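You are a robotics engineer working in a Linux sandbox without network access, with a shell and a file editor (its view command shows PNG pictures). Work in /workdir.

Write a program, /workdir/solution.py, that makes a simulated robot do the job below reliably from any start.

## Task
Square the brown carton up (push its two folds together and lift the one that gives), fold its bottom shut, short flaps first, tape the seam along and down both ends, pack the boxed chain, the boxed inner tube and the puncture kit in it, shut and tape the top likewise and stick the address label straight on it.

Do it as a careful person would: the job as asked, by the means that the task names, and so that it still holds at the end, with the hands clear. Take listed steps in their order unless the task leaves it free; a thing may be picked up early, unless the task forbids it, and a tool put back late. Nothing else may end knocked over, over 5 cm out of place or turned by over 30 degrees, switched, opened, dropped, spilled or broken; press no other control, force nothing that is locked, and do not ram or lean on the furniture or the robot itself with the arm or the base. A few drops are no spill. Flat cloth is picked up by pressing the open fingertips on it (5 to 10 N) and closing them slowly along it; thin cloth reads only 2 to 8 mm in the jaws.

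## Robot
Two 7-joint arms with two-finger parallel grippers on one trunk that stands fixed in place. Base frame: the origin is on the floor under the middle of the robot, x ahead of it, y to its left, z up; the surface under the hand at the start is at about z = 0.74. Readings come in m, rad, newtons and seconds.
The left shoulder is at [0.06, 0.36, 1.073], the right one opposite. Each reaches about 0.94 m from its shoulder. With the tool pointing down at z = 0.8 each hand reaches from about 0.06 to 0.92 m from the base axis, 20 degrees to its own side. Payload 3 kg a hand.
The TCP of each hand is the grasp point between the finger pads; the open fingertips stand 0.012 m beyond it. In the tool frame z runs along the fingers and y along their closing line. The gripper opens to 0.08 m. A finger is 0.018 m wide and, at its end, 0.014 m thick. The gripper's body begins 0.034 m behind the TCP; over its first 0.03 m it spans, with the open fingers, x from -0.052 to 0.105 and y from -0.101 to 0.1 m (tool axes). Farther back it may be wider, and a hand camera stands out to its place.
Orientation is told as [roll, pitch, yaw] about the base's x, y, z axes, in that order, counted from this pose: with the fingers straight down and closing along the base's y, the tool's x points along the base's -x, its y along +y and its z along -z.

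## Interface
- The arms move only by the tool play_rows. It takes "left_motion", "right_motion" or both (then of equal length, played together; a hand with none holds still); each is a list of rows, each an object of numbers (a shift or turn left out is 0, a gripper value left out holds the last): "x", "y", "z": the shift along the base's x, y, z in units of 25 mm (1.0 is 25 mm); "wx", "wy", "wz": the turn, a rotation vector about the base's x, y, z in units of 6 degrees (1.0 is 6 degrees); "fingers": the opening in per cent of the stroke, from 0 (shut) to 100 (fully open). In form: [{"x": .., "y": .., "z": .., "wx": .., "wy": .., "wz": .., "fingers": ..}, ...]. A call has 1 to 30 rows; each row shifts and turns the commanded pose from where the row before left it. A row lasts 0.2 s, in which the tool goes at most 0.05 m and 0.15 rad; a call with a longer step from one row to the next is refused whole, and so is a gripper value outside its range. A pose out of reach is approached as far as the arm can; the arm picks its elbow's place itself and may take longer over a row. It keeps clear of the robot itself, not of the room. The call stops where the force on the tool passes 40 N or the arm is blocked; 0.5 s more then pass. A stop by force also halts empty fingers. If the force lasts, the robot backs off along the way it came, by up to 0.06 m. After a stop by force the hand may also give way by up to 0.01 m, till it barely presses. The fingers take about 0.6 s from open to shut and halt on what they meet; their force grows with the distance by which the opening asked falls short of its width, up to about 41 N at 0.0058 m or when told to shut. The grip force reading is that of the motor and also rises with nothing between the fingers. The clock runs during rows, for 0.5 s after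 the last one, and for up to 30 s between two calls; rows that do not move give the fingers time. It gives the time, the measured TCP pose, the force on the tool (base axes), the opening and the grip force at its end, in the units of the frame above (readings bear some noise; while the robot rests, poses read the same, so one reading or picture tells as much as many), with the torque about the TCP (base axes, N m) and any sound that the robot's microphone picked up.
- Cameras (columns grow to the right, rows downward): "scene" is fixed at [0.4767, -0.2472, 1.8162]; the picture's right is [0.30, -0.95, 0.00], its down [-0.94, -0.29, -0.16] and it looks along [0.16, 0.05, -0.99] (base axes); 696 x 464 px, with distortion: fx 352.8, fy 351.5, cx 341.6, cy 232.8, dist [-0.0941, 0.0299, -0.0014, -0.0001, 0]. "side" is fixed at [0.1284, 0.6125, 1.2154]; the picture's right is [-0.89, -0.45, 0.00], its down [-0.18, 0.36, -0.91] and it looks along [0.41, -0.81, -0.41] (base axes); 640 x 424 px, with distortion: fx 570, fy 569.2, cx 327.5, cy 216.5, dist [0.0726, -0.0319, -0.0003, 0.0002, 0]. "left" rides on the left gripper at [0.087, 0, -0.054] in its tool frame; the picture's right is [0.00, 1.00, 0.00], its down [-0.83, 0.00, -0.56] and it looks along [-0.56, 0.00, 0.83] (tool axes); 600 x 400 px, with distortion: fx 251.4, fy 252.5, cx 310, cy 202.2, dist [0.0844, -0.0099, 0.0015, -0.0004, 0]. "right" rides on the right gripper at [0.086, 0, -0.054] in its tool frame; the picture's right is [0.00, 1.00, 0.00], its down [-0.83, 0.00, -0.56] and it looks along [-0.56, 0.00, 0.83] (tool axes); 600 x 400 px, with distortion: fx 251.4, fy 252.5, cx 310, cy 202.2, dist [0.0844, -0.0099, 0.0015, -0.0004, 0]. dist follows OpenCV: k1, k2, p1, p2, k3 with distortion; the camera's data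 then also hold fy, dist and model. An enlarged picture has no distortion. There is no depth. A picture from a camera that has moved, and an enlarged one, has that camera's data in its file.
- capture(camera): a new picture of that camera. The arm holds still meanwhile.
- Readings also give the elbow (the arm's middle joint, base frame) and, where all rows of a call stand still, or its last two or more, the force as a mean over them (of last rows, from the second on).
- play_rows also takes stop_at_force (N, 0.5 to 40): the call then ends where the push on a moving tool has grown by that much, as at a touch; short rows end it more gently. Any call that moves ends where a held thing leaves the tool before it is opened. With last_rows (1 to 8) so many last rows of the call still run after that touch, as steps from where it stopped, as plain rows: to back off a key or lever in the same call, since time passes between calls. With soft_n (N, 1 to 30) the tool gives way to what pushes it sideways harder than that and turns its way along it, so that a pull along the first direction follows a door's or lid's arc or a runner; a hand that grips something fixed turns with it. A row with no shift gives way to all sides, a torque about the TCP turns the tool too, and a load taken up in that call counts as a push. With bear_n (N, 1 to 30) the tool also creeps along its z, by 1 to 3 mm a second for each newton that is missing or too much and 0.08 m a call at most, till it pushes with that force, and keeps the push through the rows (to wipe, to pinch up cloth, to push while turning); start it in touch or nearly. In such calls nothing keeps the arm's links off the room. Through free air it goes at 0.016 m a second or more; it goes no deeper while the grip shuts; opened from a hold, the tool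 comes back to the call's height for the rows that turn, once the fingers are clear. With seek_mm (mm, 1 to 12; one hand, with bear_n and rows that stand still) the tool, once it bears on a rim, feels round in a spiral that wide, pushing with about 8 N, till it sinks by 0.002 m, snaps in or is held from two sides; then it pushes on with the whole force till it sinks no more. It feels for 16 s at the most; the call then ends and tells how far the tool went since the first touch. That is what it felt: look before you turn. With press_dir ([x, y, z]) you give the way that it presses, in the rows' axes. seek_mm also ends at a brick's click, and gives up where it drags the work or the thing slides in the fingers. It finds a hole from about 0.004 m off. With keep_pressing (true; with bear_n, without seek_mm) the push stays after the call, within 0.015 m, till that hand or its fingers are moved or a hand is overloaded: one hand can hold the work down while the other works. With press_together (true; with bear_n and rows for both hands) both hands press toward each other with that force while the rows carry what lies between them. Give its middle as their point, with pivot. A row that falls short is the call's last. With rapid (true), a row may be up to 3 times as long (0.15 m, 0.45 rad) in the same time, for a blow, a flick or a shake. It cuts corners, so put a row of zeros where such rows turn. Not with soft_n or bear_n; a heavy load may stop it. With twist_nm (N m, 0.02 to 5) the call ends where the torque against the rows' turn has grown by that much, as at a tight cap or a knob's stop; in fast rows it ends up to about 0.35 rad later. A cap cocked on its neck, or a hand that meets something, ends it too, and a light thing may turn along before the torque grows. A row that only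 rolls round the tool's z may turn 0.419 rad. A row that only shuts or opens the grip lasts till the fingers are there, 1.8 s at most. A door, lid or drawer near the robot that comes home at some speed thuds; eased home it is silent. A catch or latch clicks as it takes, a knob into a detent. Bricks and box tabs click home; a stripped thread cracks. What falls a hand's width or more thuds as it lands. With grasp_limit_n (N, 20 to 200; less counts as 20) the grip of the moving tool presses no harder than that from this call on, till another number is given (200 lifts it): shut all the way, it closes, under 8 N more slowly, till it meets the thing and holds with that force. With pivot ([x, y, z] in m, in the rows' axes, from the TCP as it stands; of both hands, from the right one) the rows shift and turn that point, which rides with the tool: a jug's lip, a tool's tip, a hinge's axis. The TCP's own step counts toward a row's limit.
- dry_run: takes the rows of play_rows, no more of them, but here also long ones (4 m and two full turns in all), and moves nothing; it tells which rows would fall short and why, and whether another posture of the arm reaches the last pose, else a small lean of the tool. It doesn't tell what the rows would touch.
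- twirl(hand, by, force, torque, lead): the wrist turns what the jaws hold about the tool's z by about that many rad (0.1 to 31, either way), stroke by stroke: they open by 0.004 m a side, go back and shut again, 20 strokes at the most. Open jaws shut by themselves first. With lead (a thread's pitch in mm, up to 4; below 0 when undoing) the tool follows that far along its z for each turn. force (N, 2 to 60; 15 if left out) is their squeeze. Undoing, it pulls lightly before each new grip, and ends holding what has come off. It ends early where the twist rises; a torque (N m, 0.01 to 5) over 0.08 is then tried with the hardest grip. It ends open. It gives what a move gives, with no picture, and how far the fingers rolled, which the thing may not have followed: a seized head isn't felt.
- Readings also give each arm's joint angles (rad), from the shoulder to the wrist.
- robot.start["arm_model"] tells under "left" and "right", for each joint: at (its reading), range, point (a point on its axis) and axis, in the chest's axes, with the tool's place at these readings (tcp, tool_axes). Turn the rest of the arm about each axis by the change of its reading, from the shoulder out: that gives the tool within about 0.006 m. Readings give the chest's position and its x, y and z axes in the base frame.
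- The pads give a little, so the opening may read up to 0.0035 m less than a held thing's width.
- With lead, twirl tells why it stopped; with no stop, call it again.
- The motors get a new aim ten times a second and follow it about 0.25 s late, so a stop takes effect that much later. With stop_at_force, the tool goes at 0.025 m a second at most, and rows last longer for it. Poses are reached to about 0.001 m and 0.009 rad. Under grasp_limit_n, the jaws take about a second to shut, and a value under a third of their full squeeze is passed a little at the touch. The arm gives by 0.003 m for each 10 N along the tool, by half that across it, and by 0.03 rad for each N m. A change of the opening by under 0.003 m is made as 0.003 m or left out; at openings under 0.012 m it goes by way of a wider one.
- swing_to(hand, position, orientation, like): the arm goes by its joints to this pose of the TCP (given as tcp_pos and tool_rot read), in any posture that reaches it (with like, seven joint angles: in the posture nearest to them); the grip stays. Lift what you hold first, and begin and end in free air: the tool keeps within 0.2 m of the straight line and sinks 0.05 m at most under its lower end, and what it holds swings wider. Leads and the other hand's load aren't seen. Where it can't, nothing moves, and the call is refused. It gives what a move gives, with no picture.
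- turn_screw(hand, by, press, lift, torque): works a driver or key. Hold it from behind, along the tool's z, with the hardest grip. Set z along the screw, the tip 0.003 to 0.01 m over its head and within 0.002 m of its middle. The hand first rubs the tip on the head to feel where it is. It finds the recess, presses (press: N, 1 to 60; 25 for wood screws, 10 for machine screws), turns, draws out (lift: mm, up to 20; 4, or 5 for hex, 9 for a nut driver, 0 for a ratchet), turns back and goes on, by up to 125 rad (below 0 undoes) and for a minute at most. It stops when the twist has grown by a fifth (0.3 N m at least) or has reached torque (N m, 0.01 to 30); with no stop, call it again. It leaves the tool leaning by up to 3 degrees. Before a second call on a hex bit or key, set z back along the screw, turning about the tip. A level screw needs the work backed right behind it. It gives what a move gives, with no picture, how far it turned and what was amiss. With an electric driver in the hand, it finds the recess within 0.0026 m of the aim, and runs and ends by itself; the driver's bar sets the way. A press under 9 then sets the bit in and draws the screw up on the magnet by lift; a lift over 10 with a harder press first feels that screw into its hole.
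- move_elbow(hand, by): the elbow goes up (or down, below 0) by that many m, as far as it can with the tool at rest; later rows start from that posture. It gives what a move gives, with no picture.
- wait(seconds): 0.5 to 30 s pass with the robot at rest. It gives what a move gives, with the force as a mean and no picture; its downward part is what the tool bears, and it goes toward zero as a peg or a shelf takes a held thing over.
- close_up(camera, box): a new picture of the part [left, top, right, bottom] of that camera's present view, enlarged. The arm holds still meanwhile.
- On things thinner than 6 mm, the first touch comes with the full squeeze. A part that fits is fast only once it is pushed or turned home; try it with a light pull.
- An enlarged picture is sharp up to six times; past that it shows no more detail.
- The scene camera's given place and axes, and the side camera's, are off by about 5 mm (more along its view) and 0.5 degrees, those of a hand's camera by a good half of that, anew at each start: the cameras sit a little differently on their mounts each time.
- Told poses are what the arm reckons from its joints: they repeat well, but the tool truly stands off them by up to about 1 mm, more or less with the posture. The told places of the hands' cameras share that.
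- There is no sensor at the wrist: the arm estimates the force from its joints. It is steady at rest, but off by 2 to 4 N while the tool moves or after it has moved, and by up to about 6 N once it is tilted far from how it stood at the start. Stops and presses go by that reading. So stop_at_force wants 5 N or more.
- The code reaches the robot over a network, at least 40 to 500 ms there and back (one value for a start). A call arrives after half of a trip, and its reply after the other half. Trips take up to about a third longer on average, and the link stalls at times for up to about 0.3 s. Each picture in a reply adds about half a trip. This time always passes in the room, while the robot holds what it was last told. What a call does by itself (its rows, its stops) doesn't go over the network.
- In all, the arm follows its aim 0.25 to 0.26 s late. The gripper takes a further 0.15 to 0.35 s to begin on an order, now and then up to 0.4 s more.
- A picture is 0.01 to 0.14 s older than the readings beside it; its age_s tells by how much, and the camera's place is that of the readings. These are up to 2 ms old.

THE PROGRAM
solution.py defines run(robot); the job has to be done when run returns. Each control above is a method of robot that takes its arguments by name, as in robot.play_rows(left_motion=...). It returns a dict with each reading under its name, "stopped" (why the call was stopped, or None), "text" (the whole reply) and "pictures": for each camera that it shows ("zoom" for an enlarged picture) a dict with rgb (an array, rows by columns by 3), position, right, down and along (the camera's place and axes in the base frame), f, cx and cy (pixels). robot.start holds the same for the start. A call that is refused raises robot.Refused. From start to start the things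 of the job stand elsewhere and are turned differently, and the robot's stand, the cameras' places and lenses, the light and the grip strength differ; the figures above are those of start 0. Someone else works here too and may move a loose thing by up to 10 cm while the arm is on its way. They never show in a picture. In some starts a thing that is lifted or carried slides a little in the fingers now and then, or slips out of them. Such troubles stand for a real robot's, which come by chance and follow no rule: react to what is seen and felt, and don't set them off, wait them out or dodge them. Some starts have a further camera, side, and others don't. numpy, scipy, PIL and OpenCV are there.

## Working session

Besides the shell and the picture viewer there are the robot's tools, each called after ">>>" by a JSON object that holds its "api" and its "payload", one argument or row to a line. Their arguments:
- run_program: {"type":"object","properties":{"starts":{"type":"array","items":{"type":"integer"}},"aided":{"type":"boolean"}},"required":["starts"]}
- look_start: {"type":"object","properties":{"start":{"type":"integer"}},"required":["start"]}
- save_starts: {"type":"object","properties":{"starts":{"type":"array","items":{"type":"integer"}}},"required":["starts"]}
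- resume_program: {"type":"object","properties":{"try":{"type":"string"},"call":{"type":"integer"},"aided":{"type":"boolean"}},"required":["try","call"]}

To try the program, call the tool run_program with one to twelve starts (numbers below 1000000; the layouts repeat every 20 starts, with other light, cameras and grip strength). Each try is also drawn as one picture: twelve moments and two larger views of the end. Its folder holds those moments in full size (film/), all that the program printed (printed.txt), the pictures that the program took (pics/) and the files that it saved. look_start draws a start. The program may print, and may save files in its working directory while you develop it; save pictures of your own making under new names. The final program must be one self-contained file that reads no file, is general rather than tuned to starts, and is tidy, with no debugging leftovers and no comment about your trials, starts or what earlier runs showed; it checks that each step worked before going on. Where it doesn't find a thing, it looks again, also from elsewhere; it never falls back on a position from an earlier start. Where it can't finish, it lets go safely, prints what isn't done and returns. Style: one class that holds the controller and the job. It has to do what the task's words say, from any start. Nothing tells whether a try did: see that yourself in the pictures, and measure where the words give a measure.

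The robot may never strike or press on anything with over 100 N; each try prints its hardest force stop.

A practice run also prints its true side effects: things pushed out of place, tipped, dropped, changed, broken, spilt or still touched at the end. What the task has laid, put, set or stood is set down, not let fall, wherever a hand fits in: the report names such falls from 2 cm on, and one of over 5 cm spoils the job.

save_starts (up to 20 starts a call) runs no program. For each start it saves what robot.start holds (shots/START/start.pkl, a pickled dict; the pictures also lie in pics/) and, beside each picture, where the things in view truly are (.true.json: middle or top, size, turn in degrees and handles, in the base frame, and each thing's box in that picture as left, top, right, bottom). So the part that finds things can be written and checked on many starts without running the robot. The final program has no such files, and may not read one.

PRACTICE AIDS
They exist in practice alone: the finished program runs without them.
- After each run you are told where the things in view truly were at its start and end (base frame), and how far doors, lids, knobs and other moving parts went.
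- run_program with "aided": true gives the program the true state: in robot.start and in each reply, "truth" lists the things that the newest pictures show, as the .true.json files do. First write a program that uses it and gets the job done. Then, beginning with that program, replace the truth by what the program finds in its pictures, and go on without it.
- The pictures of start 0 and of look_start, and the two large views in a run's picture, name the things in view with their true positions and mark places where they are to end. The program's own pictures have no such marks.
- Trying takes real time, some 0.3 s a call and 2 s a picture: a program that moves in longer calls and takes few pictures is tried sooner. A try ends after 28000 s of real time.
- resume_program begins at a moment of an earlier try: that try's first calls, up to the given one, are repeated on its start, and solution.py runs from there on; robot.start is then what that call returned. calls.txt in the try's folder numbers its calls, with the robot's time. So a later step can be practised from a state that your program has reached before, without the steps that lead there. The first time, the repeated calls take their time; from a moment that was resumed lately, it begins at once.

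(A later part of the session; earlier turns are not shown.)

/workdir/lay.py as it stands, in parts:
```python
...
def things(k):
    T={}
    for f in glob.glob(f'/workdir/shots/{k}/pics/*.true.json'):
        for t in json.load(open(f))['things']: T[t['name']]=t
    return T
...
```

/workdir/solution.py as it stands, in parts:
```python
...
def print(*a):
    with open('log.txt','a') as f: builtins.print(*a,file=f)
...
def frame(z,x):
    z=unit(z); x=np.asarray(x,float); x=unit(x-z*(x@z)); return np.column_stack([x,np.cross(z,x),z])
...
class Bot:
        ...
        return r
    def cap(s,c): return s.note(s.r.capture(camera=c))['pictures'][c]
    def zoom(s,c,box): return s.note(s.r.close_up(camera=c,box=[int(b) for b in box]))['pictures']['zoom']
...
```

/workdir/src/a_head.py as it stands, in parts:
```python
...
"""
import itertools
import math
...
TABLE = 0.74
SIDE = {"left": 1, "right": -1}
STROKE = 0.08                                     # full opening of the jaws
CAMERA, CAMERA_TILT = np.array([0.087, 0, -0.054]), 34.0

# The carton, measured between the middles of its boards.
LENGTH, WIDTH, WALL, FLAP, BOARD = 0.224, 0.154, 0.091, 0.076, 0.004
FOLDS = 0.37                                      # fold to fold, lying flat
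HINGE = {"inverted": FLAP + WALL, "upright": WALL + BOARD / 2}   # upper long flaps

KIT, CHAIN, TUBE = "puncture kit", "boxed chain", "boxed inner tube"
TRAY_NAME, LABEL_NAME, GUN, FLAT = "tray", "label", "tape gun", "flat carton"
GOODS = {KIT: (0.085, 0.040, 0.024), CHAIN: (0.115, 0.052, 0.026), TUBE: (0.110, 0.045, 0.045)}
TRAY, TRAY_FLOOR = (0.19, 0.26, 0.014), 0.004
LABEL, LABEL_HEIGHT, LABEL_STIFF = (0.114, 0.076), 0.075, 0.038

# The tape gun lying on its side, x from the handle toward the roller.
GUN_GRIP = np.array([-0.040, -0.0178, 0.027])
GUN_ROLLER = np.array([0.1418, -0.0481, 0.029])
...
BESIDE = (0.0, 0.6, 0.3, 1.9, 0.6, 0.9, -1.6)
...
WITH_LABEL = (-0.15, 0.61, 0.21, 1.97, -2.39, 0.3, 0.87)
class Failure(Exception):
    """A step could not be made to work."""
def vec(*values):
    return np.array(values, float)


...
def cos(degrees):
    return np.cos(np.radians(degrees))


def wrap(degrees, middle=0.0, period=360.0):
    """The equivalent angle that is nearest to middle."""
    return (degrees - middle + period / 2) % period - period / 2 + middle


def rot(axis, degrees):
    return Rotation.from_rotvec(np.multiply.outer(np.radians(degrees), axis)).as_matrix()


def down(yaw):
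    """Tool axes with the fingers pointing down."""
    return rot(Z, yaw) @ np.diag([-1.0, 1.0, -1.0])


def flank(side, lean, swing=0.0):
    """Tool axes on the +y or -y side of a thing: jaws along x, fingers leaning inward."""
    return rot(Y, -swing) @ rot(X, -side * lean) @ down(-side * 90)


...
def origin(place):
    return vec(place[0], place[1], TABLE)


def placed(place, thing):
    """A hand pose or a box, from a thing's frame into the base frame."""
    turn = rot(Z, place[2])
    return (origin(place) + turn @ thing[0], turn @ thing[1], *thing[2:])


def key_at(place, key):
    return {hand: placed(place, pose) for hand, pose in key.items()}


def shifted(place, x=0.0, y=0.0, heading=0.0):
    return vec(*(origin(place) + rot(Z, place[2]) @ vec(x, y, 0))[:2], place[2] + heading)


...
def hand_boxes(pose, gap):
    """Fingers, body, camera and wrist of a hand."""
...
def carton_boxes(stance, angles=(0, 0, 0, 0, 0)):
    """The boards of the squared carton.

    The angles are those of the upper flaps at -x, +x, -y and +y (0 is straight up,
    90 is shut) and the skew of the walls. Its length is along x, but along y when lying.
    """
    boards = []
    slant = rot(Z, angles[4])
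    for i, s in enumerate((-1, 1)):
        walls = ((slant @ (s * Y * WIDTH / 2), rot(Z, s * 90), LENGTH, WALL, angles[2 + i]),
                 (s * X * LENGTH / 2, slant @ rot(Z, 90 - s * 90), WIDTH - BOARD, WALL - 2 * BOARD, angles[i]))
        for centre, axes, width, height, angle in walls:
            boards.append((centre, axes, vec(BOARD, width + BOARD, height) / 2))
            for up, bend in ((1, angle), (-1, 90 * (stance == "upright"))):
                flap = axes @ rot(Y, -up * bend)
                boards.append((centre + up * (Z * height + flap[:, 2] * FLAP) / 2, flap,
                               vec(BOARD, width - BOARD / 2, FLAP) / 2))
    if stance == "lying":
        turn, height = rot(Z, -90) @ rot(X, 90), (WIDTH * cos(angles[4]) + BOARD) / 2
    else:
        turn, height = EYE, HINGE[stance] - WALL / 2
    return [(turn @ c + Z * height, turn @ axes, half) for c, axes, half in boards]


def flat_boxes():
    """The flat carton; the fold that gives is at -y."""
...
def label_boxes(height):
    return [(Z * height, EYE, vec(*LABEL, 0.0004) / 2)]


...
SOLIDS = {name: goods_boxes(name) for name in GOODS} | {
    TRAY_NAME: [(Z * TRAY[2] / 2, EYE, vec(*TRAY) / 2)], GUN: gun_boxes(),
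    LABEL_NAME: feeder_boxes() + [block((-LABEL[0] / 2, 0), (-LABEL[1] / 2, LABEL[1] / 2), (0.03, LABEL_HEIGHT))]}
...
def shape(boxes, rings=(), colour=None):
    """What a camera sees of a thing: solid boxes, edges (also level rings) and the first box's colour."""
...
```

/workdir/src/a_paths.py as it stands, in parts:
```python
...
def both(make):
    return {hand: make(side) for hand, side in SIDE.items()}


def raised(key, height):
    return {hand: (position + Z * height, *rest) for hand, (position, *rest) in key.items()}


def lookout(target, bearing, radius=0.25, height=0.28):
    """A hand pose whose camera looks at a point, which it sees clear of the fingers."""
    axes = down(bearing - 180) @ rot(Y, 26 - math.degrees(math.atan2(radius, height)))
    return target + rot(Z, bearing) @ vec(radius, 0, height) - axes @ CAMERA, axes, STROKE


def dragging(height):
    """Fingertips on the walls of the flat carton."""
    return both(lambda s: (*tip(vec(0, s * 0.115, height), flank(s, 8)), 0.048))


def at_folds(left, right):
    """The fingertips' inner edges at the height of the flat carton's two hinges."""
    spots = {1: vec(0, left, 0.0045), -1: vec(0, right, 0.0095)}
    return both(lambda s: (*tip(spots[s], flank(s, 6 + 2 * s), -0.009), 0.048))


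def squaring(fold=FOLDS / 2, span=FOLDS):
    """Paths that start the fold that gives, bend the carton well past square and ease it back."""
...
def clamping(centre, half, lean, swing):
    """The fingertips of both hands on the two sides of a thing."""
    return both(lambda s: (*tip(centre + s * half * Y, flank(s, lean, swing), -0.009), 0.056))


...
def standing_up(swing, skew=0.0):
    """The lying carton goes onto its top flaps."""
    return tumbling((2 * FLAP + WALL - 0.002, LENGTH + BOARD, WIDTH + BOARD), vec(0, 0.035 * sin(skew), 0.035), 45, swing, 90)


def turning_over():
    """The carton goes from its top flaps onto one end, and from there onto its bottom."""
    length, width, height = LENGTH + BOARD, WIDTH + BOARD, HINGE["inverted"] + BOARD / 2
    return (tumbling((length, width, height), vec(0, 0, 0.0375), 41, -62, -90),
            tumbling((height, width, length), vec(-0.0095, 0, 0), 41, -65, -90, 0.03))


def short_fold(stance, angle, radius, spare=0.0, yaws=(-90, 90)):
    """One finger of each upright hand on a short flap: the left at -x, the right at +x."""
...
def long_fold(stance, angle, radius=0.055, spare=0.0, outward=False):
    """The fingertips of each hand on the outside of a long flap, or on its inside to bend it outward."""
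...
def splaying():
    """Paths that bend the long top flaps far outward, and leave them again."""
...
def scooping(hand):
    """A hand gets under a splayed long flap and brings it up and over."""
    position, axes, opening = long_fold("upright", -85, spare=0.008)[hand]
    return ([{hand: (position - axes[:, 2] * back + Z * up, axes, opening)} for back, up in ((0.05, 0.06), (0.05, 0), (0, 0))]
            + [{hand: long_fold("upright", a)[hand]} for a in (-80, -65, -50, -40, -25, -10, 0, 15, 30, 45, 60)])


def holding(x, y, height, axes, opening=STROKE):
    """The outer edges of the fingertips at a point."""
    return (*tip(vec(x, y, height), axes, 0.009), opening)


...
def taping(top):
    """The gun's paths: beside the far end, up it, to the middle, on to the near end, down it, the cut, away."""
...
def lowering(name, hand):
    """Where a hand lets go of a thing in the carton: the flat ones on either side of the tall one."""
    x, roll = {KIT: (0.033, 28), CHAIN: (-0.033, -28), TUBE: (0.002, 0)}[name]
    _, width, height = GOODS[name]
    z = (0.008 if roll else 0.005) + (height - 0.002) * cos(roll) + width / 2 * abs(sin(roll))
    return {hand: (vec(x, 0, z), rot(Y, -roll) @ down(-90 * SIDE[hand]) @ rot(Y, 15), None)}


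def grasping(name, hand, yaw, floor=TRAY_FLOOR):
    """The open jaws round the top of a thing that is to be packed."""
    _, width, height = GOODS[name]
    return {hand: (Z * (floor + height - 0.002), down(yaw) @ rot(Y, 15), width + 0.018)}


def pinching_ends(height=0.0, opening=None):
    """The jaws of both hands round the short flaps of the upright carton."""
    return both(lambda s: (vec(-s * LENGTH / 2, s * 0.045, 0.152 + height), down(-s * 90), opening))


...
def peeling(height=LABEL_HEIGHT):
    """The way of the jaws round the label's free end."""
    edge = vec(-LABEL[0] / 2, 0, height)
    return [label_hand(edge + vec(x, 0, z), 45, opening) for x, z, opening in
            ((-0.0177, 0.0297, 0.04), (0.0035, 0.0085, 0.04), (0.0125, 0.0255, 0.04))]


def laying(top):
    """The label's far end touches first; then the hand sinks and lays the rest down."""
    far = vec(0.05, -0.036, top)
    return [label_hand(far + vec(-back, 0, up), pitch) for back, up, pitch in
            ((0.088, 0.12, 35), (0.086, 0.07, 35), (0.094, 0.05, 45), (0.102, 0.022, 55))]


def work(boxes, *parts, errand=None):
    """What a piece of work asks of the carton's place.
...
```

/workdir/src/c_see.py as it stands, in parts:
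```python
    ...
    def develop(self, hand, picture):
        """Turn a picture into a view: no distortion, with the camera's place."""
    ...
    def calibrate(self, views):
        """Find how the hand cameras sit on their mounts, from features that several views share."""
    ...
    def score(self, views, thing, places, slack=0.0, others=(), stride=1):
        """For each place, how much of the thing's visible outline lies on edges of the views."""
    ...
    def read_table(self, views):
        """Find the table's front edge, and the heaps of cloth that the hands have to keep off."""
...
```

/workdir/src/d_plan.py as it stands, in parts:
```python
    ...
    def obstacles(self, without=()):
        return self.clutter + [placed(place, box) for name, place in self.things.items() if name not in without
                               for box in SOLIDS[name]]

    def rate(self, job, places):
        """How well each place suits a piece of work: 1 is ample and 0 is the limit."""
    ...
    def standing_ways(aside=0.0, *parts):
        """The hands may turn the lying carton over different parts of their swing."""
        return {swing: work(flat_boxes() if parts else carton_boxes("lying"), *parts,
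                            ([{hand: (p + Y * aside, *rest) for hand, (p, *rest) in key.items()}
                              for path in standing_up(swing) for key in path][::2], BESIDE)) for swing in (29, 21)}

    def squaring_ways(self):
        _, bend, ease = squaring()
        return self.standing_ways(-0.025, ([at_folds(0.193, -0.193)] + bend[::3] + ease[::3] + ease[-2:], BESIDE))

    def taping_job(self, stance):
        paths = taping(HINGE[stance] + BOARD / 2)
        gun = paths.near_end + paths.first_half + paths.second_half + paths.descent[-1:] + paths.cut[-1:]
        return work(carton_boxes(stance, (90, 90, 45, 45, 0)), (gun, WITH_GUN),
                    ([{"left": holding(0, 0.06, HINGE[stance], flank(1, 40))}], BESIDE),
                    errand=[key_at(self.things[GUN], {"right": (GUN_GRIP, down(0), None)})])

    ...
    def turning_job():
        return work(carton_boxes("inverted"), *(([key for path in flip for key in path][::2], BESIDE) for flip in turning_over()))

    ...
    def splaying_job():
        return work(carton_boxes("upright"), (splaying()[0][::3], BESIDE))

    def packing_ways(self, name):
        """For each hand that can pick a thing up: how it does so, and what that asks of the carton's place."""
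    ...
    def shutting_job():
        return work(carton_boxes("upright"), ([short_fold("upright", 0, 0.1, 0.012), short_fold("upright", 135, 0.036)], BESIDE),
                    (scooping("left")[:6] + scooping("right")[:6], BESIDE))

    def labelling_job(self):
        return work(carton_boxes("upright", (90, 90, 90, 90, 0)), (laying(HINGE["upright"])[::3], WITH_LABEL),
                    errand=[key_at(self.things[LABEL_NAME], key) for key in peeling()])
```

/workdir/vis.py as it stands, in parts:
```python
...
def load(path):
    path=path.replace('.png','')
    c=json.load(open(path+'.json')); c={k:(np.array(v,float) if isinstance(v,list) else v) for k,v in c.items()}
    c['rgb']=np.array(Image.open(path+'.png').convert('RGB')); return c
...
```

```bash
cd /workdir; cat > src/b_arm.py <<'E'
class CartonPacker:
    """The robot's controller and the job."""

    def __init__(self, robot):
        self.robot, self.now = robot, dict(robot.start)
        self.arms = robot.start["arm_model"]
        self.chest = vec(*robot.start["chest position"]), np.transpose(robot.start["chest axes"])
        self.aim = {hand: self.pose(hand) for hand in SIDE}       # the poses that the rows shift
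        self.mount = {hand: np.zeros(6) for hand in SIDE}         # errors of the cameras' told places
        self.load = {}                                            # hand -> (thing held, hand's pose on it)
        self.things, self.clutter, self.edge = {}, [], 0.0
        self.place, self.stance, self.angles = None, FLAT, np.zeros(5)

    # ---------------------------------------------------------------------- arms

    def call(self, control, **arguments):
        reply = getattr(self.robot, control)(**arguments)
        self.now.update(reply)
        return reply

    def pose(self, hand):
        return (vec(*self.now[hand + "_tcp_pos"]),
                Rotation.from_euler("xyz", self.now[hand + "_tool_rot"]).as_matrix() @ down(0))

    def gap(self, hand):
        return self.now[hand + "_finger_gap"]

    def force(self, hand):
        return vec(*self.now[hand + "_force"])

    def local(self, hand, place):
        """A hand's measured pose in a thing's frame."""
        position, axes = self.pose(hand)
        return rot(Z, -place[2]) @ (position - origin(place)), rot(Z, -place[2]) @ axes

    def move(self, path, place=None, speed=0.012, turn=0.1, **options):
        """Play a path, with at most that speed and turn in a row; tells whether a touch ended it."""
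        aim, rows = dict(self.aim), {hand: [] for key in path for hand in key}
        for key in path:
            key = key if place is None else key_at(place, key)
            steps = {hand: np.zeros(6) for hand in rows}
            for hand, (position, axes, _) in key.items():
                steps[hand] = np.r_[position - aim[hand][0], Rotation.from_matrix(axes @ aim[hand][1].T).as_rotvec()]
                aim[hand] = position, axes
            count = max(1, *(math.ceil(max(np.linalg.norm(step[:3]) / speed, np.linalg.norm(step[3:]) / turn) - 0.02)
                             for step in steps.values()))
            for hand, step in steps.items():
                row = dict(zip(("x", "y", "z", "wx", "wy", "wz"), (step / count / ROW_UNITS).tolist()))
                if hand in key and key[hand][2] is not None:
                    row["fingers"] = min(100.0, 100 * float(key[hand][2]) / STROKE)
                rows[hand] += [row] * count
        total = len(next(iter(rows.values())))
        for first in range(0, total, 30):
            stopped = self.call("play_rows", **{hand + "_motion": some[first:first + 30] for hand, some in rows.items()},
                                **options)["stopped"]
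            if stopped:
                break
        for hand in rows:
            astray = np.linalg.norm(self.pose(hand)[0] - aim[hand][0]) > 0.012
            self.aim[hand] = self.pose(hand) if stopped or astray or "bear_n" in options else aim[hand]
        if stopped and "stop_at_force" not in options:
            raise Failure(stopped)
        return bool(stopped)

    def gently(self, path, place=None, limit=9, **options):
        """Play a path on which the hands should meet no more than a small force."""
        if self.move(path, place, stop_at_force=limit, **options):
            raise Failure("a hand met something in its way")

    def step(self, shifts, **options):
        """Shift hands along the base's axes."""
        return self.move([{hand: (self.aim[hand][0] + shift, self.aim[hand][1], None) for hand, shift in shifts.items()}],
                         **options)

    def grip(self, hands, opening, limit=200):
        self.call("play_rows", grasp_limit_n=limit,
                  **{hand + "_motion": [{"fingers": 100 * float(opening) / STROKE}] * 3 for hand in hands})

    def pause(self, seconds):
        self.call("wait", seconds=seconds)

    def swing(self, hand, pose, posture):
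        """Take an arm by its joints to a pose, in about that posture."""
        self.call("swing_to", hand=hand, position=pose[0].tolist(), like=list(posture),
                  orientation=Rotation.from_matrix(pose[1] @ down(0).T).as_euler("xyz").tolist())
        self.aim[hand] = self.pose(hand)

    def reach_below(self, hand, axes):
        """How far a hand and its load reach below the TCP."""
        boxes = hand_boxes((np.zeros(3), axes), STROKE)
        if hand in self.load:
            name, (position, hold) = self.load[hand]
            boxes += [(axes @ hold.T @ (c - position), axes @ hold.T @ a, half) for c, a, half in SOLIDS[name]]
        return max(abs(a[2]) @ half - c[2] for c, a, half in boxes)

    def travel(self, key, place=None, ceiling=None, speed=0.045):
        """Bring hands to poses through the free air over the work, turning each the way its wrist can."""
        def attitude(hand, axes):
            tilt = Rotation.align_vectors([axes[:, 2]], [-Z])[0]
            level = tilt.inv().apply(axes[:, 1])
            return np.r_[tilt.as_rotvec(), wrap(math.degrees(math.atan2(-level[0], level[1])), -45 * SIDE[hand])]

        key = key if place is None else key_at(place, key)
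        floor = TABLE + (ceiling or CEILING[self.stance])
        self.aim.update({hand: self.pose(hand) for hand in key})
        ends = {hand: (np.r_[self.aim[hand][0], attitude(hand, self.aim[hand][1])], np.r_[goal[0], attitude(hand, goal[1])])
                for hand, goal in key.items()}
        pieces = max(math.ceil(np.linalg.norm((b - a) * vec(0, 0, 0, 2, 2, 2, 0.025)) + 0.01) for a, b in ends.values())
        path = [{} for _ in range(pieces + 1)]
        for hand, (a, b) in ends.items():
            for number, between in enumerate(np.linspace(a, b, pieces + 1)):
                axes = Rotation.from_rotvec(between[3:6]).as_matrix() @ down(between[6])
                height = max(between[2], floor + self.reach_below(hand, axes))
                path[number][hand] = vec(*between[:2], height), axes, key[hand][2] if number else None
        self.move(path + [key], speed=speed, turn=0.14)
        for hand, (position, axes, _) in key.items():
            if np.linalg.norm(self.pose(hand)[0] - position) > 0.004 or np.trace(self.pose(hand)[1] @ axes.T) < 2.998:
                self.aim[hand] = self.pose(hand)
                self.move([{hand: key[hand]}], speed=0.03)

E
python3 - <<'E'
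s=open('/workdir/src/a_head.py').read()
s=s.replace('''CAMERA, CAMERA_TILT = np.array([0.087, 0, -0.054]), 34.0
''','''CAMERA = np.array([0.087, 0, -0.054])             # in the tool frame
ROW_UNITS = np.repeat([0.025, math.radians(6)], 3)
''')
s=s.replace('''TRAY, TRAY_FLOOR =''','''CEILING = {FLAT: 0.11, "lying": 0.19, "inverted": 0.265, "on end": 0.255, "upright": 0.195}
TRAY, TRAY_FLOOR =''')
s=s.replace('''    if stance == "lying":
        turn, height = rot(Z, -90) @ rot(X, 90), (WIDTH * cos(angles[4]) + BOARD) / 2
    else:
        turn, height = EYE, HINGE[stance] - WALL / 2
    return [(turn @ c + Z * height, turn @ axes, half) for c, axes, half in boards]
''','''    if stance == "lying":
        turn, middle = rot(Z, -90) @ rot(X, 90), Z * (WIDTH * cos(angles[4]) + BOARD) / 2
    elif stance == "on end":
        turn, middle = rot(Y, -90), vec(BOARD / 2 - FLAP, 0, LENGTH + BOARD) / 2
    else:
        turn, middle = EYE, Z * (HINGE[stance] - WALL / 2)
    return [(turn @ c + middle, turn @ axes, half) for c, axes, half in boards]
''')
open('/workdir/src/a_head.py','w').write(s)
s=open('/workdir/src/a_paths.py').read()
s=s.replace('''def dragging(''','''def parked(hand):
    return {hand: (vec(0.38, {"left": 0.38, "right": -0.5}[hand], 1.08), down(-60 * SIDE[hand]), STROKE)}


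def other(hand):
    return "right" if hand == "left" else "left"


def dragging(''')
open('/workdir/src/a_paths.py','w').write(s)
E
cat > src/e_job.py <<'E'
    # ------------------------------------------------------------------- looking

    def photos(self, hands=SIDE):
        return [self.develop(hand, self.call("capture", camera=hand)["pictures"][hand]) for hand in hands]

    def carton(self):
        return [placed(self.place, box) for box in (flat_boxes() if self.stance == FLAT else carton_boxes(self.stance, self.angles))]

    def watch(self, turn=0):
        """Pictures of the carton from its two sides."""
        target = origin(self.place) + Z * CEILING[self.stance] / 2.2
        self.travel(both(lambda s: lookout(target, 25 + turn + 90 * s)))
        return self.photos()

    def match_carton(self, views, stance, guess, angles, free, reach):
        """Fit the carton's place and the free ones of its angles; gives place, angles and quality."""
        def quality(index, value):
            trial = np.where(np.arange(5) == index, value, angles)
            return self.score(views, shape(carton_boxes(stance, trial)), place[None], 0.001, others)[0]

        others, angles = self.obstacles(), angles.copy()
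        place, best = self.fit(views, shape(carton_boxes(stance, angles)), guess, reach, 5 + 170 * reach, others)
        for spans in ((45, 45, 45, 45, 24), (6, 6, 6, 6, 3))[:2 * bool(free)]:
            for index in free:
                values = angles[index] + np.linspace(-1, 1, 7 + spans[index] // 3) * spans[index]
                angles[index] = max(values, key=lambda v: quality(index, v) - 0.0002 * abs(v - angles[index]))
            place, best = self.fit(views, shape(carton_boxes(stance, angles)), place, 0.005, 2, others)
        return place, angles, best

    def find_carton(self, *free, stances=()):
        """Measure the carton. free are the angles that may have changed; stances, how else it may stand."""
        for turn in (0, -35, 30):
            views = self.watch(turn)
            for reach in (0.018, 0.13):
                fits = {stance: self.match_carton(views, stance, self.place + (0, 0, spin), self.angles, free, reach)
                        for stance, spin in ((self.stance, 0), *stances)}
                stance = max(fits, key=lambda s: fits[s][2])
                if fits[stance][2] > CARTON_FIT:
                    self.stance, (self.place, self.angles, _) = stance, fits[stance]
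                    return views
        raise Failure("the carton is not to be seen")

    def locate(self, name, hand):
        """Find a thing from where the hand is, or else from elsewhere; tells whether it has moved."""
        before = self.things[name]
        for bearing in (None, 180, 180 + 70 * -SIDE[hand]):
            if bearing is not None:
                self.travel({hand: lookout(origin(before), bearing, 0.12, 0.34)})
            place = self.recognise(name, self.photos([hand]), before)
            if place is not None:
                self.things[name] = place
                return bearing is not None or np.linalg.norm((place - before) * vec(1, 1, 0.002)) > 0.015
        raise Failure(f"the {name} is not to be seen")

    def survey(self, attempt):
        """Look over the table, check the cameras against each other and find all the things."""
        def viewpoint(x, y, z, yaw, tilt):
            def pose(s):
                axes = down(-s * yaw) @ rot(Y, tilt)
                return vec(x - 0.04 * attempt, s * (y + 0.04 * attempt) - 0.13, z) - axes @ CAMERA, axes, STROKE
            return both(pose)

        views = []
        for spot in ((0.60, 0.29, 1.15, 0, 34), (0.64, 0.36, 1.10, 80, 34), (0.73, 0.29, 1.12, 150, 15), (0.56, 0.36, 1.05, 90, 0)):
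            self.travel(viewpoint(*spot))
            views += self.photos()
        if not self.calibrate(views):
            raise Failure("the pictures have too little in common")
        self.read_table(views)
        self.things = {}
        for name in (KIT, TUBE, CHAIN, TRAY_NAME, GUN, LABEL_NAME, FLAT):
            goods = [self.things[n] for n in GOODS if n in self.things]
            hint = vec(self.edge + 0.2, {GUN: -0.5, LABEL_NAME: -0.3, FLAT: -0.15}.get(name, 0.2), -90 * (name == GUN))
            place = self.recognise(name, views, np.mean(goods, 0) if goods and name in (*GOODS, TRAY_NAME) else hint)
            if place is None:
                raise Failure(f"the {name} is not to be seen")
            self.things[name] = place
        self.place = self.things.pop(FLAT)

    # ----------------------------------------------------------- moving the carton

    def bring(self, goal, hands, **options):
        """Move hands that have hold of the carton so that it comes to another place."""
        hold = {hand: (*placed(vec(0, 0, -self.place[2]), (self.aim[hand][0] - origin(self.place), self.aim[hand][1])), None)
                for hand in hands}
        hold = {hand: (position - Z * TABLE, *rest) for hand, (position, *rest) in hold.items()}
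        path = [key_at(place, hold) for place in np.linspace(self.place, goal, 7)]
        self.move(path[:1] * 3 * ("bear_n" in options) + path[1:], **options)
        self.place = vec(*goal)

    def drag(self, goal):
        self.travel(dragging(0.03), self.place)
        self.move([dragging(0.012)], self.place, 0.006)
        self.bring(goal, SIDE, speed=0.008, turn=0.04, bear_n=7)

    def pinch_and_carry(self, goal, key):
        """Carry the open carton by its upright flaps."""
        self.travel(key_at(self.place, raised(key, 0.045)) | ({} if "left" in key else parked("left")))
        self.gently([key], self.place)
        self.grip(key, 0)
        if any(abs(self.gap(hand) - BOARD) > 0.003 for hand in key):
            raise Failure("a flap was missed")
        self.step({hand: Z * 0.008 for hand in key})
        self.bring(goal, key, speed=0.015)
        self.step({hand: Z * -0.0075 for hand in key}, speed=0.004)
        self.grip(key, 0.04)

    def squeeze(self, path):
        """Close both hands on the carton and make sure that they bear on it."""
        before = self.force("left") - self.force("right")
        self.move(path, self.place, 0.005)
        if (self.force("left") - self.force("right") - before) @ rot(Z, self.place[2]) @ Y < 6:
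            raise Failure("the hands found no hold on the carton")

    def clamp_and_carry(self, goal):
        """Carry the carton between the fingertips of both hands."""
        def key(spare, lift=0.0):
            return clamping(Z * (HINGE[self.stance] - 0.03 + lift), (WIDTH + BOARD) / 2 + spare, 35, -10)

        self.travel(key(0.02), self.place)
        self.squeeze([key(-0.005)])
        self.move([key(-0.005, 0.01)], self.place, 0.006)
        self.bring(goal, SIDE, speed=0.015, turn=0.06)
        self.move([key(-0.005), key(0.025)], self.place, 0.005)

    def carry(self, goal):
        """Take the carton elsewhere in the way that its state allows, and look where it has come to be."""
        if self.stance == FLAT:
            self.drag(goal)
            return self.find_flat()
        if self.stance == "upright" and max(self.angles[:2]) < 20:
            self.pinch_and_carry(goal, pinching_ends(0.04))
        elif self.stance == "inverted" and max(self.angles[2:4]) < 20:
            side = 1 if self.place[2] < -50 else -1
            self.pinch_and_carry(goal - (0, 0, 180 * (side > 0)),
                                 {"right": (vec(0, side * WIDTH / 2, 0.228), down(90 + 90 * side), 0.04)})
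            self.place[2] = wrap(self.place[2], 0, 180)
        else:
            self.clamp_and_carry(goal)
        self.find_carton()

    def make_room(self, *jobs):
        """Move the carton if its place does not suit the next piece of work; gives the best way to do that work."""
        for _ in range(3):
            rating = self.rate(jobs[0], self.place[None])[0] if abs(self.place[2]) < 50 else -9
            if rating > 0.15:
                break
            goal = self.best_place(jobs)
            if self.rate(jobs[0], goal[None])[0] < rating + 0.2:
                break
            self.carry(goal)
        if self.rate(jobs[0], self.place[None])[0] < -0.4:
            raise Failure("there is no room to work")
        return self.best_way(jobs[0])

    def best_way(self, job):
        return max(job, key=lambda way: self.rate(job[way], self.place[None])[0]) if isinstance(job, dict) else None

    def tumble(self, paths, stance, shift=0.0, spin=0.0):
        """Turn the carton by a quarter between both hands."""
        approach, squeeze, turn, land, release = paths
        before = self.stance
        self.travel(approach[0], self.place)
        self.move(approach[1:], self.place)
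        self.squeeze(squeeze)
        self.move(turn, self.place, 0.015, 0.08)
        self.move(land, self.place, 0.004)
        self.move(release, self.place, 0.008)
        self.place, self.stance = shifted(self.place, shift, 0, spin), stance
        if stance == "upright":
            self.angles = np.zeros(5)
        self.find_carton(4)

    # ------------------------------------------------------------------- the job

    def find_flat(self):
        for height in (0.15, 0.26):
            self.travel(raised(at_folds(0.15, -0.15), height), self.place)
            place = self.recognise(FLAT, self.photos(), self.place)
            if place is not None:
                self.place = place
                return
        raise Failure("the flat carton is not to be seen")

    def square_up(self, attempt):
        """Push the two folds together, lift the one that gives, and bend the walls past square."""
        fold = FOLDS / 2
        self.find_flat()
        self.make_room(self.squaring_ways())
        beside = at_folds(fold + 0.007, -fold - 0.007)
        self.travel(raised(beside, 0.025), self.place)
        self.gently([beside], self.place)
        self.move([at_folds(fold - 0.001, -fold - 0.007)], self.place, 0.004)
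        if not self.move([{"right": at_folds(0, 0.015 - fold)["right"]}], self.place, 0.002, stop_at_force=8):
            raise Failure("the folds were not between the hands")
        left, right = ((p + axes @ vec(-0.009, 0, 0.012))[1] for p, axes in (self.local(hand, self.place) for hand in SIDE))
        start, bend, ease = squaring(left, left - right)
        self.move(start + bend, self.place, 0.01, 0.06)
        self.pause(4)
        self.move(ease, self.place, 0.01, 0.06)
        self.place, self.stance, self.angles = shifted(self.place, 0, left - fold - 0.025), "lying", vec(0, 0, 0, 0, -9)
        self.find_carton(4)
        if abs(self.angles[4]) > 25:
            raise Failure("the carton did not stay open")

    def stand_up(self, attempt):
        swing, skew = self.best_way(self.standing_ways()), self.angles[4]
        self.angles[4] = -2
        self.tumble(standing_up(swing, skew), "inverted", spin=-90)

    def fold_short_flaps(self, attempt):
        """Bend the short flaps well in, so that they stay near the level."""
        bottom = self.stance == "inverted"
        if not bottom:
            self.make_room(*self.closing_jobs())
        yaws = (90, 90) if self.place[2] < -50 else (-90, 90)
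        arc = [(0, 0.05), (15, 0.05), (30, 0.05), (45, 0.04), (60, 0.04), (75, 0.032), (90, 0.032), (105, 0.032), (120, 0.032),
               (135, 0.036)] + [(144, 0.039), (153, 0.04)] * bottom
        self.travel(short_fold(self.stance, 0, 0.1, 0.012, yaws), self.place)
        self.move([short_fold(self.stance, 0, 0.05, 0.012, yaws)] + [short_fold(self.stance, a, r, 0, yaws) for a, r in arc], self.place)
        self.pause(9)
        self.move([short_fold(self.stance, a, 0.03, 0.005, yaws) for a in range(arc[-1][0] - 15, 59, -15)], self.place)
        self.angles[:2] = 92 if bottom else 80
        self.find_carton(0, 1)
        if min(self.angles[:2]) < (83 if bottom else 65):
            raise Failure("the short flaps did not stay in")

    def set_long_flaps(self, arc):
        """Press the long flaps shut, so that they stay half way."""
        self.move([long_fold(self.stance, a, r) for a, r in arc], self.place)
        self.pause(9)
        self.move([long_fold(self.stance, a, 0.05, 0.005) for a in (75, 60, 45, 30)], self.place)
        self.angles[:4] = (92, 92, 51, 51) if self.stance == "inverted" else (88, 88, 37, 37)
        self.find_carton(2, 3)
        if min(self.angles[2:4]) < 27:
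            raise Failure("the long flaps did not stay in")

    def fold_long_bottom_flaps(self, attempt):
        self.make_room(self.taping_job("inverted"), self.turning_job())
        self.travel(long_fold("inverted", 0, 0.11, 0.02), self.place)
        self.move([long_fold("inverted", 0, 0.055, 0.015)], self.place)
        self.set_long_flaps([(0, 0.055), (15, 0.055), (30, 0.052), (45, 0.052), (60, 0.05), (75, 0.05), (85, 0.05), (92, 0.05)])

    def fold_long_top_flaps(self, attempt):
        """The right hand holds the short flaps down till the left long flap lies over them."""
        def hold(height):
            return {"right": holding(0, -0.05, height, flank(-1, 18))}

        self.make_room(*self.closing_jobs())
        left, right = scooping("left"), scooping("right")
        self.travel(left[0] | hold(0.17), self.place)
        self.move([left[1] | hold(0.12), left[2] | hold(0.089)] + left[3:], self.place)
        self.move([hold(0.16)] + right[:2], self.place, 0.025)
        self.move(right[2:], self.place)
        self.set_long_flaps([(75, 0.05), (85, 0.05), (93, 0.05)])

    def take(self, name, key, width, limit):
        """Shut a hand that hovers over a thing on it, and lift it clear."""
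        (hand, (position, axes, _)), = key.items()
        self.move([raised(key, 0.035)], self.things[name], 0.025)
        self.gently([key], self.things[name])
        self.grip([hand], 0, limit)
        if abs(self.gap(hand) - width + 0.001) > 0.005:
            raise Failure(f"the {name} was missed")
        self.load[hand] = name, (position, axes)
        self.move([raised(key, 0.04)], self.things[name])

    def put_back(self, hand):
        """Set down what a hand holds where it was taken from."""
        name, (position, axes) = self.load[hand]
        key = {hand: (position, axes, None)}
        self.travel(raised(key, 0.018), self.things[name], speed=0.035)
        self.move([raised(key, -0.006)], self.things[name], 0.004, stop_at_force=6)
        self.grip([hand], self.gap(hand) + 0.02)
        del self.load[hand]
        self.step({hand: Z * 0.06}, speed=0.025)

    def tape(self, attempt):
        """Run the tape up the far end, along the seam and down the near end, while the left hand holds the flaps."""
        def hold(height, opening):
            return {"left": holding(-0.06, 0, top + height, rot(Y, -30) @ down(0), opening)}

        def steady(y, height):
            return {"left": holding(0, y, top + height, flank(1, 40))}

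        top = HINGE[self.stance] + BOARD / 2
        paths, grasp = taping(top), {"right": (GUN_GRIP, down(0), 0.05)}
        self.make_room(self.taping_job(self.stance), self.turning_job() if self.stance == "inverted" else self.labelling_job())
        self.travel(key_at(self.place, hold(0.08, STROKE)) | key_at(self.things[GUN], raised(grasp, 0.14)))
        self.move([hold(0.03, STROKE), hold(-0.005, 0.062)], self.place, 0.008)
        while self.locate(GUN, "right"):
            self.travel(raised(grasp, 0.14), self.things[GUN])
        self.take(GUN, grasp, 0.023, 200)
        self.travel(paths.near_end[0], self.place, top + 0.02, 0.035)
        self.move(paths.near_end[1:], self.place, 0.02)
        self.move(paths.rise, self.place, 0.005)
        self.move(paths.first_half, self.place, 0.009)
        self.move([raised(hold(0, None), 0.03)], self.place, 0.01)
        position, axes, _ = hold(0.06, None)["left"]
        self.move([{"left": (position + vec(-0.03, 0.17, 0), axes, None)}, steady(0.17, 0.05), steady(0.06, 0.02)], self.place, 0.035, 0.14)
        self.move([steady(0.06, -0.003)], self.place, 0.006)
        self.move(paths.second_half, self.place, 0.012, 0.08)
        self.move(paths.descent, self.place, 0.005)
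        self.move(paths.cut, self.place, 0.006, 0.06)
        self.move(paths.away, self.place, 0.03)
        self.move([steady(0.06, 0.03), steady(0.2, 0.13)], self.place, 0.025)
        self.put_back("right")
        self.angles[:4] = 90
        self.find_carton(2, 3)
        if min(self.angles[2:4]) < 80:
            raise Failure("the tape does not hold the flaps")

    def turn_onto_end(self, attempt):
        self.make_room(self.turning_job())
        self.tumble(turning_over()[0], "on end")

    def turn_upright(self, attempt):
        self.tumble(turning_over()[1], "upright", 0.03)

    def closing_jobs(self):
        return self.shutting_job(), self.taping_job("upright"), self.labelling_job()

    def packing_jobs(self):
        return (*(self.packing_ways(name) for name in GOODS if name in self.things), *self.closing_jobs())

    def splay(self, attempt):
        """Bend the long top flaps outward, so that a hand fits into the carton."""
        self.make_room(self.splaying_job(), *self.packing_jobs())
        out, back = splaying()
        self.travel(out[0], self.place)
        self.move(out[1:], self.place)
        self.pause(9)
        self.move(back, self.place)
        self.angles[2:4] = -79
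        self.find_carton(2, 3)
        if max(self.angles[2:4]) > -66:
            raise Failure("the long flaps did not stay out")

    def pack(self, name, attempt):
        for tries in range(4):
            hand, yaw = self.make_room(*self.packing_jobs())
            grasp, goal = grasping(name, hand, yaw), lowering(name, hand)
            if name == TUBE and not tries:
                self.spread_goods(hand)
            self.travel(key_at(self.things[name], raised(grasp, 0.15)) | parked(other(hand)))
            if not self.locate(name, hand):
                break
        else:
            raise Failure(f"the {name} does not stay in its place")
        self.take(name, grasp, GOODS[name][1], 25)
        self.travel(raised(goal, 0.11), self.place, speed=0.035)
        self.move([raised(goal, 0.025)], self.place, 0.015)
        self.move([goal], self.place, 0.005, stop_at_force=9)
        self.grip([hand], GOODS[name][1] + 0.009)
        del self.load[hand], self.things[name]
        self.step({hand: Z * 0.04}, speed=0.01)
        self.find_carton()

    def spread_goods(self, hand):
        """Part the two flat things in the carton, to make a bed for the tall one."""
        key = {hand: (vec(0.003, 0, 0.033), lowering(TUBE, hand)[hand][1], 0)}
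        self.travel(key_at(self.place, raised(key, 0.03)) | parked(other(hand)))
        if not self.move([key], self.place, 0.005, stop_at_force=8):
            self.grip([hand], 0.0385)
            self.grip([hand], 0.016)

    def stick_label(self, attempt):
        top, peel = HINGE["upright"] + BOARD / 2, peeling()
        self.make_room(self.labelling_job())
        self.travel({"right": lookout(origin(self.things[LABEL_NAME]) + Z * LABEL_HEIGHT, 200, 0.08, 0.22)} | parked("left"), ceiling=0.13)
        self.locate(LABEL_NAME, "right")
        self.swing("right", placed(self.things[LABEL_NAME], raised(peel[0], 0.16)["right"]), WITH_LABEL)
        self.move(peel[:1], self.things[LABEL_NAME], 0.025)
        self.move(peel[1:], self.things[LABEL_NAME], 0.006)
        self.grip(["right"], 0)
        self.move([{"right": (peel[-1]["right"][0] + shift, peel[-1]["right"][1], None)}
                   for shift in (Z * 0.02, vec(0.01, 0, 0.06), vec(0.01, 0, 0.13))], self.things[LABEL_NAME], 0.008)
        lay = laying(top)
        self.move(lay[:1], self.place, 0.025)
        self.move(lay[1:], self.place, 0.005)
        self.grip(["right"], 0.012)
        position, axes, _ = lay[-1]["right"]
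        self.move([{"right": (position + shift, axes, None)} for shift in (vec(-0.015, 0, 0.001), vec(-0.04, 0, 0.003))], self.place, 0.005)
        self.step({"right": Z * 0.17}, speed=0.03)
        self.swing("right", placed(self.place, (vec(0, -0.1, 0.28), down(60))), BESIDE)

    def press_label(self, attempt):
        top = HINGE["upright"] + BOARD / 2
        views = self.find_carton()
        label, quality = self.fit(views, shape(label_boxes(top)), shifted(self.place, -0.007, -0.036), 0.04, 15)
        print("label", label, self.place, quality)
        if quality < 0.3:
            raise Failure("the label does not lie on the carton")
        dabs = [{"right": (vec(x, 0, top + z), down(0), 0.03)} for x in (0.04, 0, -0.04) for z in (0.022, 0.0095, 0.0095, 0.022)]
        self.travel(key_at(label, dabs[0]) | parked("left"), ceiling=0.13)
        self.move(dabs[1:], label, 0.006)
        self.travel(parked("right"))

    def let_go(self):
        """Put down what the hands hold and take them clear of the work."""
        for hand in SIDE:
            self.aim[hand] = self.pose(hand)
            if hand in self.load and self.gap(hand) > 0.01:
                self.put_back(hand)
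            elif self.gap(hand) < 0.03:
                self.grip([hand], 0.03)
            self.load.pop(hand, None)
        self.step({hand: self.pose(hand)[1] @ vec(0.01, 0, -0.015) + Z * 0.01 for hand in SIDE})
        self.travel(parked("left") | parked("right"), ceiling=CEILING["inverted"])

    def steps(self):
        return [("find the things", self.survey),
                ("square the carton up", self.square_up),
                ("stand it on its top", self.stand_up),
                ("fold the short bottom flaps", self.fold_short_flaps),
                ("fold the long bottom flaps", self.fold_long_bottom_flaps),
                ("tape the bottom", self.tape),
                ("turn it onto its end", self.turn_onto_end),
                ("turn it upright", self.turn_upright),
                ("open the top", self.splay),
                *((f"pack the {name}", functools.partial(self.pack, name)) for name in GOODS),
                ("fold the short top flaps", self.fold_short_flaps),
                ("fold the long top flaps", self.fold_long_top_flaps),
                ("tape the top", self.tape),
                ("put the label on", self.stick_label),
                ("press the label down", self.press_label)]

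    def perform(self, step):
        """Do a step; after a failure, take the hands clear, look again and try anew."""
        for attempt in range(3):
            try:
                return step(attempt)
            except (Failure, self.robot.Refused) as trouble:
                self.let_go()
                if attempt == 2:
                    raise
                if self.stance != FLAT:
                    self.find_carton(0, 1, 2, 3, 4)

    def run(self):
        steps = self.steps()
        for number, (_, step) in enumerate(steps):
            try:
                self.perform(step)
            except (Failure, self.robot.Refused) as trouble:
                print(f"Stopped, since {trouble}. Not done: " + "; ".join(what for what, _ in steps[number:]) + ".")
                return
        print("The carton is packed, taped and labelled.")


def run(robot):
    CartonPacker(robot).run()
E
python3 - <<'E'
s=open('/workdir/src/a_head.py').read()
s=s.replace("import itertools","import functools\nimport itertools").replace("\n# The tape gun lying","CARTON_FIT = 0.15                                 # the least fit that counts as seeing the carton\n\n# The tape gun lying")
open('/workdir/src/a_head.py','w').write(s)
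s=open('/workdir/src/a_paths.py').read()
s=s.replace("def pinching_ends(height=0.0, opening=None):","def pinching_ends(opening):").replace("0.152 + height","0.152")
open('/workdir/src/a_paths.py','w').write(s)
s=open('/workdir/src/e_job.py').read()
a=s.index("        hold = {hand: (*placed(vec(0, 0, -self"); b=s.index("        path = [key_at(place, hold)")
s=s[:a]+"        hold = {hand: (*seen_from(self.place, self.aim[hand]), None) for hand in hands}\n"+s[b:]
s=s.replace("self.local(hand, self.place)","seen_from(self.place, self.pose(hand))")
open('/workdir/src/e_job.py','w').write(s)
s=open('/workdir/src/b_arm.py').read()
a=s.index("    def local("); b=s.index("    def move(")
s=s[:a]+s[b:]
open('/workdir/src/b_arm.py','w').write(s)
s=open('/workdir/src/a_head.py').read()
s=s.replace('''def key_at(''','''def seen_from(place, pose):
    """A pose, from the base frame into a thing's frame."""
    turn = rot(Z, -place[2])
    return turn @ (pose[0] - origin(place)), turn @ pose[1]


def key_at(''')
open('/workdir/src/a_head.py','w').write(s)
E
cat > src/z_dev.py <<'E'


# ---- development wrapper
import pickle, time, base64, traceback, builtins
def log(*a):
    with open('log.txt', 'a') as f: builtins.print(*a, file=f)
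def fmt(p): return '(%.3f,%.3f,%.1f)' % tuple(p)
TN = {GUN: 'red tape gun', LABEL_NAME: 'address label', TRAY_NAME: 'order tray', FLAT: 'brown carton'}
class Dev(CartonPacker):
    def call(self, control, **a):
        r = CartonPacker.call(self, control, **a); self.n += 1
        if control == 'capture' and self.lastc != 'capture': self.fresh = {}
        self.lastc = control
        for t in r.get('truth') or []:
            self.fresh[t['name']] = t
            if 'now' not in t and 'centre' in t and 'shirt' not in t['name']:
                old = self.truth.get(t['name'])
                if old and np.linalg.norm(vec(*old['centre']) - t['centre']) > .012 and t['name'] not in ['brown carton'] + [TN.get(l[0], l[0]) for l in self.load.values()]:
                    log(f"   ~moved {t['name']} {old['centre']} y{old.get('yaw')} -> {t['centre']} y{t.get('yaw')} t{t.get('tilt')} call {self.n}")
            self.truth[t['name']] = t
        if r.get('stopped'): log(f"   stop call {self.n}: {r['stopped'][:130]}")
        for w in ('short', 'sound', 'heard'):
            if w in r.get('text', ''):
                for line in r['text'].splitlines():
                    if w in line: log(f'   text call {self.n}:', line[:200])
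        hs = [h for h in SIDE if h + '_motion' in a or a.get('hand') == h]
        with open('trace.txt', 'a') as f:
            builtins.print(self.n, f"t{r.get('time', 0):.0f}", control, sys._getframe(2).f_code.co_name, sys._getframe(3).f_code.co_name, *[f"{h[0]} p{np.round(r[h + '_tcp_pos'], 3)} F{r[h + '_force']} g{r[h + '_finger_gap']} q{np.round(r[h + '_joint angles'], 2)}" for h in hs],
                           ' '.join(sorted(f"{t['name'][13]}{t['name'].split()[3][0].upper()}{t['now']:.0f}" for t in r.get('truth') or [] if 'now' in t)), [(t['name'][-4:], t['centre'], t['yaw'], t['tilt']) for t in r.get('truth') or [] if t['name'] in ['brown carton'] + [TN.get(l[0], l[0]) for l in self.load.values()]], file=f)
        return r
    def true_carton(self):
        T = self.fresh
        if 'brown carton' not in T: return None
        c = T['brown carton']; f = vec(*c['centre']); spin = 90 * (self.stance in ('lying',))
        hd = self.place[2] if self.stance == 'on end' else wrap(c['yaw'] + spin, self.place[2], 180)
        if 'brown carton back wall' in T: m = (f + T['brown carton back wall']['centre']) / 2
        elif self.stance == 'lying': return None
        else:
            n = rot(Z, hd) @ Y; m = f + n * .077 * np.sign((origin(self.place) - f) @ n)
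        if self.stance == 'on end':
            if 'brown carton back wall' in T:
                d = f - T['brown carton back wall']['centre']; hd = wrap(np.degrees(np.arctan2(d[1], d[0])) + 90, hd, 180)
            m = m + rot(Z, hd) @ X * .037
        place = vec(*m[:2], hd); ang = np.full(5, np.nan)
        if self.stance in HINGE:
            for t in T.values():
                if 'flap' in t['name'] and 'pivot' in t and t['pivot'][2] > TABLE + HINGE[self.stance] - .03:
                    p = seen_from(place, (vec(*t['pivot']), EYE))[0]
                    ang[int(p[0] > 0) if abs(p[0]) > .07 else 2 + int(p[1] > 0)] = t['now']
        for t in T.values():
            if t['name'].endswith('left wall') or t['name'].endswith('right wall'): ang[4] = t['now'] - 90
        return place, ang
    def match_carton(self, views, stance, guess, angles, free, reach):
        t0 = time.time(); p, a, q = CartonPacker.match_carton(self, views, stance, guess, angles, free, reach); tr = self.true_carton()
        pickle.dump(([SimpleNamespace(**{k: ({} if k == 'edges' else x) for k, x in vars(v).items()}) for v in views], stance, guess, angles, free, tr, self.things, self.clutter), open(f'view_{self.n:03d}.pkl', 'wb'))
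        s = f"   see[{self.n}] {stance} r{reach} {fmt(p)} {np.round(a).astype(int)} q{q:.2f} dguess {np.round((p - guess) * (1000, 1000, 1)).astype(int)}"
        if tr:
            e = p - tr[0]; s += f" | err {np.round(e * (1000, 1000, 1), 1)} true {np.round(tr[1])}"
            bad = np.linalg.norm(e[:2]) > .005 or abs(e[2]) > 2.5 or q <= CARTON_FIT or np.nanmax(np.r_[0, abs(a - tr[1])[[i for i in free if i < 4]]]) > 7
            if bad: s += ' BAD'
            if bad and OVERRIDE: p, q = tr[0], .5; a = np.where(np.isnan(tr[1]) | (np.arange(5) == 4), angles, tr[1])
        log(s, f'{time.time() - t0:.0f}s'); return p, a, q
    def recognise(self, name, views, hint, thing=None):
        p = CartonPacker.recognise(self, name, views, hint, thing); t = (self.fresh if len(views) < 5 else self.truth).get(TN.get(name, name))
        s = f"   rec[{self.n}] {name} {None if p is None else fmt(p)} q{self.quality:.2f}"
        if t and p is not None:
            tp = shifted(vec(*t['centre'][:2], t['yaw'] + 90 * (name in (FLAT, LABEL_NAME, TRAY_NAME))), 0, -.075 * (name == FLAT)); s += f" err {np.round(np.r_[(p - tp)[:2] * 1000, wrap(p[2] - tp[2], 0, 180)], 1)}"
        if len(views) < 5: pickle.dump(([SimpleNamespace(**{k: ({} if k == 'edges' else x) for k, x in vars(v).items()}) for v in views], name, hint, t, self.things, self.clutter), open(f'rec_{self.n:03d}.pkl', 'wb'))
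        if len(views) < 5 or p is None: log(s)
        return p
    def best_place(self, jobs):
        t0 = time.time(); p = CartonPacker.best_place(self, jobs)
        log(f"   plan {fmt(self.place)} -> {fmt(p)}", [round(self.rate(j, p[None])[0], 2) for j in jobs], f'{time.time() - t0:.0f}s'); return p
    def make_room(self, *jobs):
        w = CartonPacker.make_room(self, *jobs); log(f"   room {self.rate(jobs[0], self.place[None])[0]:.2f} {w or ''}"); return w
    def save(self, number):
        pickle.dump({k: v for k, v in vars(self).items() if k not in ('robot', 'now')} | {'first': number, 'now': {k: v for k, v in self.now.items() if k not in ('pictures', 'truth', 'text', 'arm_model')}}, open(f'state_{number:02d}.pkl', 'wb'))
    def let_go(self):
        log('   FAIL', repr(sys.exc_info()[1])[:200], [f.name + ':' + str(f.lineno) for f in traceback.extract_tb(sys.exc_info()[2])][1:])
        if STOP_ON_FAIL:
            try: self.call('capture', camera='side')
            except Exception: self.call('capture', camera='scene')
            raise SystemExit
        CartonPacker.let_go(self)
    def steps(self):
        def wrapped(i, what, step):
            def f(attempt):
                if not attempt: self.save(i)
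                log(f"[{i}] {what} call {self.n} t{self.now['time']:.0f} real {time.time() - self.t0:.0f}" + ' retry' * attempt); return step(attempt)
            return f
        return [(w, wrapped(i, w, s)) for i, (w, s) in enumerate(CartonPacker.steps(self))][self.first:LAST + 1]
import sys
def run(robot):
    if STATE:
        d = Dev.__new__(Dev); vars(d).update(pickle.loads(base64.b64decode(STATE))); d.robot = robot; d.now.update(robot.start)
    else:
        d = Dev(robot); d.n = 0; d.first = 0; d.fresh = {}; d.lastc = ''; d.truth = {t['name']: t for t in robot.start.get('truth') or []}
    d.t0 = time.time()
    try: d.run()
    except SystemExit: pass
    except Exception: log(traceback.format_exc())
    log(f"END call {d.n} t{d.now['time']:.0f} real {time.time() - d.t0:.0f}")
E
cat > build.py <<'E'
"""build.py final | dev [run step] [last=N] [ov=0] [stop=0]"""
import sys,base64,pickle,glob
src=''.join(open(f'/workdir/src/{n}.py').read() for n in('a_head','a_paths','b_arm','c_see','d_plan','e_job'))
a=[x for x in sys.argv[2:] if '=' not in x]; kw=dict(x.split('=') for x in sys.argv[2:] if '=' in x)
if sys.argv[1]=='dev':
    st=b''
    if a:
        d=glob.glob(f'/workdir/runs/{a[0]}*')[0]; st=open(f'{d}/state_{int(a[1]):02d}.pkl','rb').read(); print('resume',d.split('/')[-1],'call',pickle.loads(st)['n'])
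    src+=f"STATE={base64.b64encode(st)!r}\nLAST={kw.get('last',99)}\nOVERRIDE={kw.get('ov',1)}\nSTOP_ON_FAIL={kw.get('stop',1)}\n"+open('/workdir/src/z_dev.py').read()
compile(src,'s','exec'); open('/workdir/solution.py','w').write(src); print(len(src.splitlines()),'lines')
E
python3 build.py dev last=4; python3 -m pyflakes solution.py 2>/dev/null | head; head -5 runs/039_start14/calls.txt
```

```text
1526 lines
1 3.4 s play_rows
2 3.7 s capture
3 7.6 s play_rows
4 9.8 s play_rows
5 10.9 s play_rows
```

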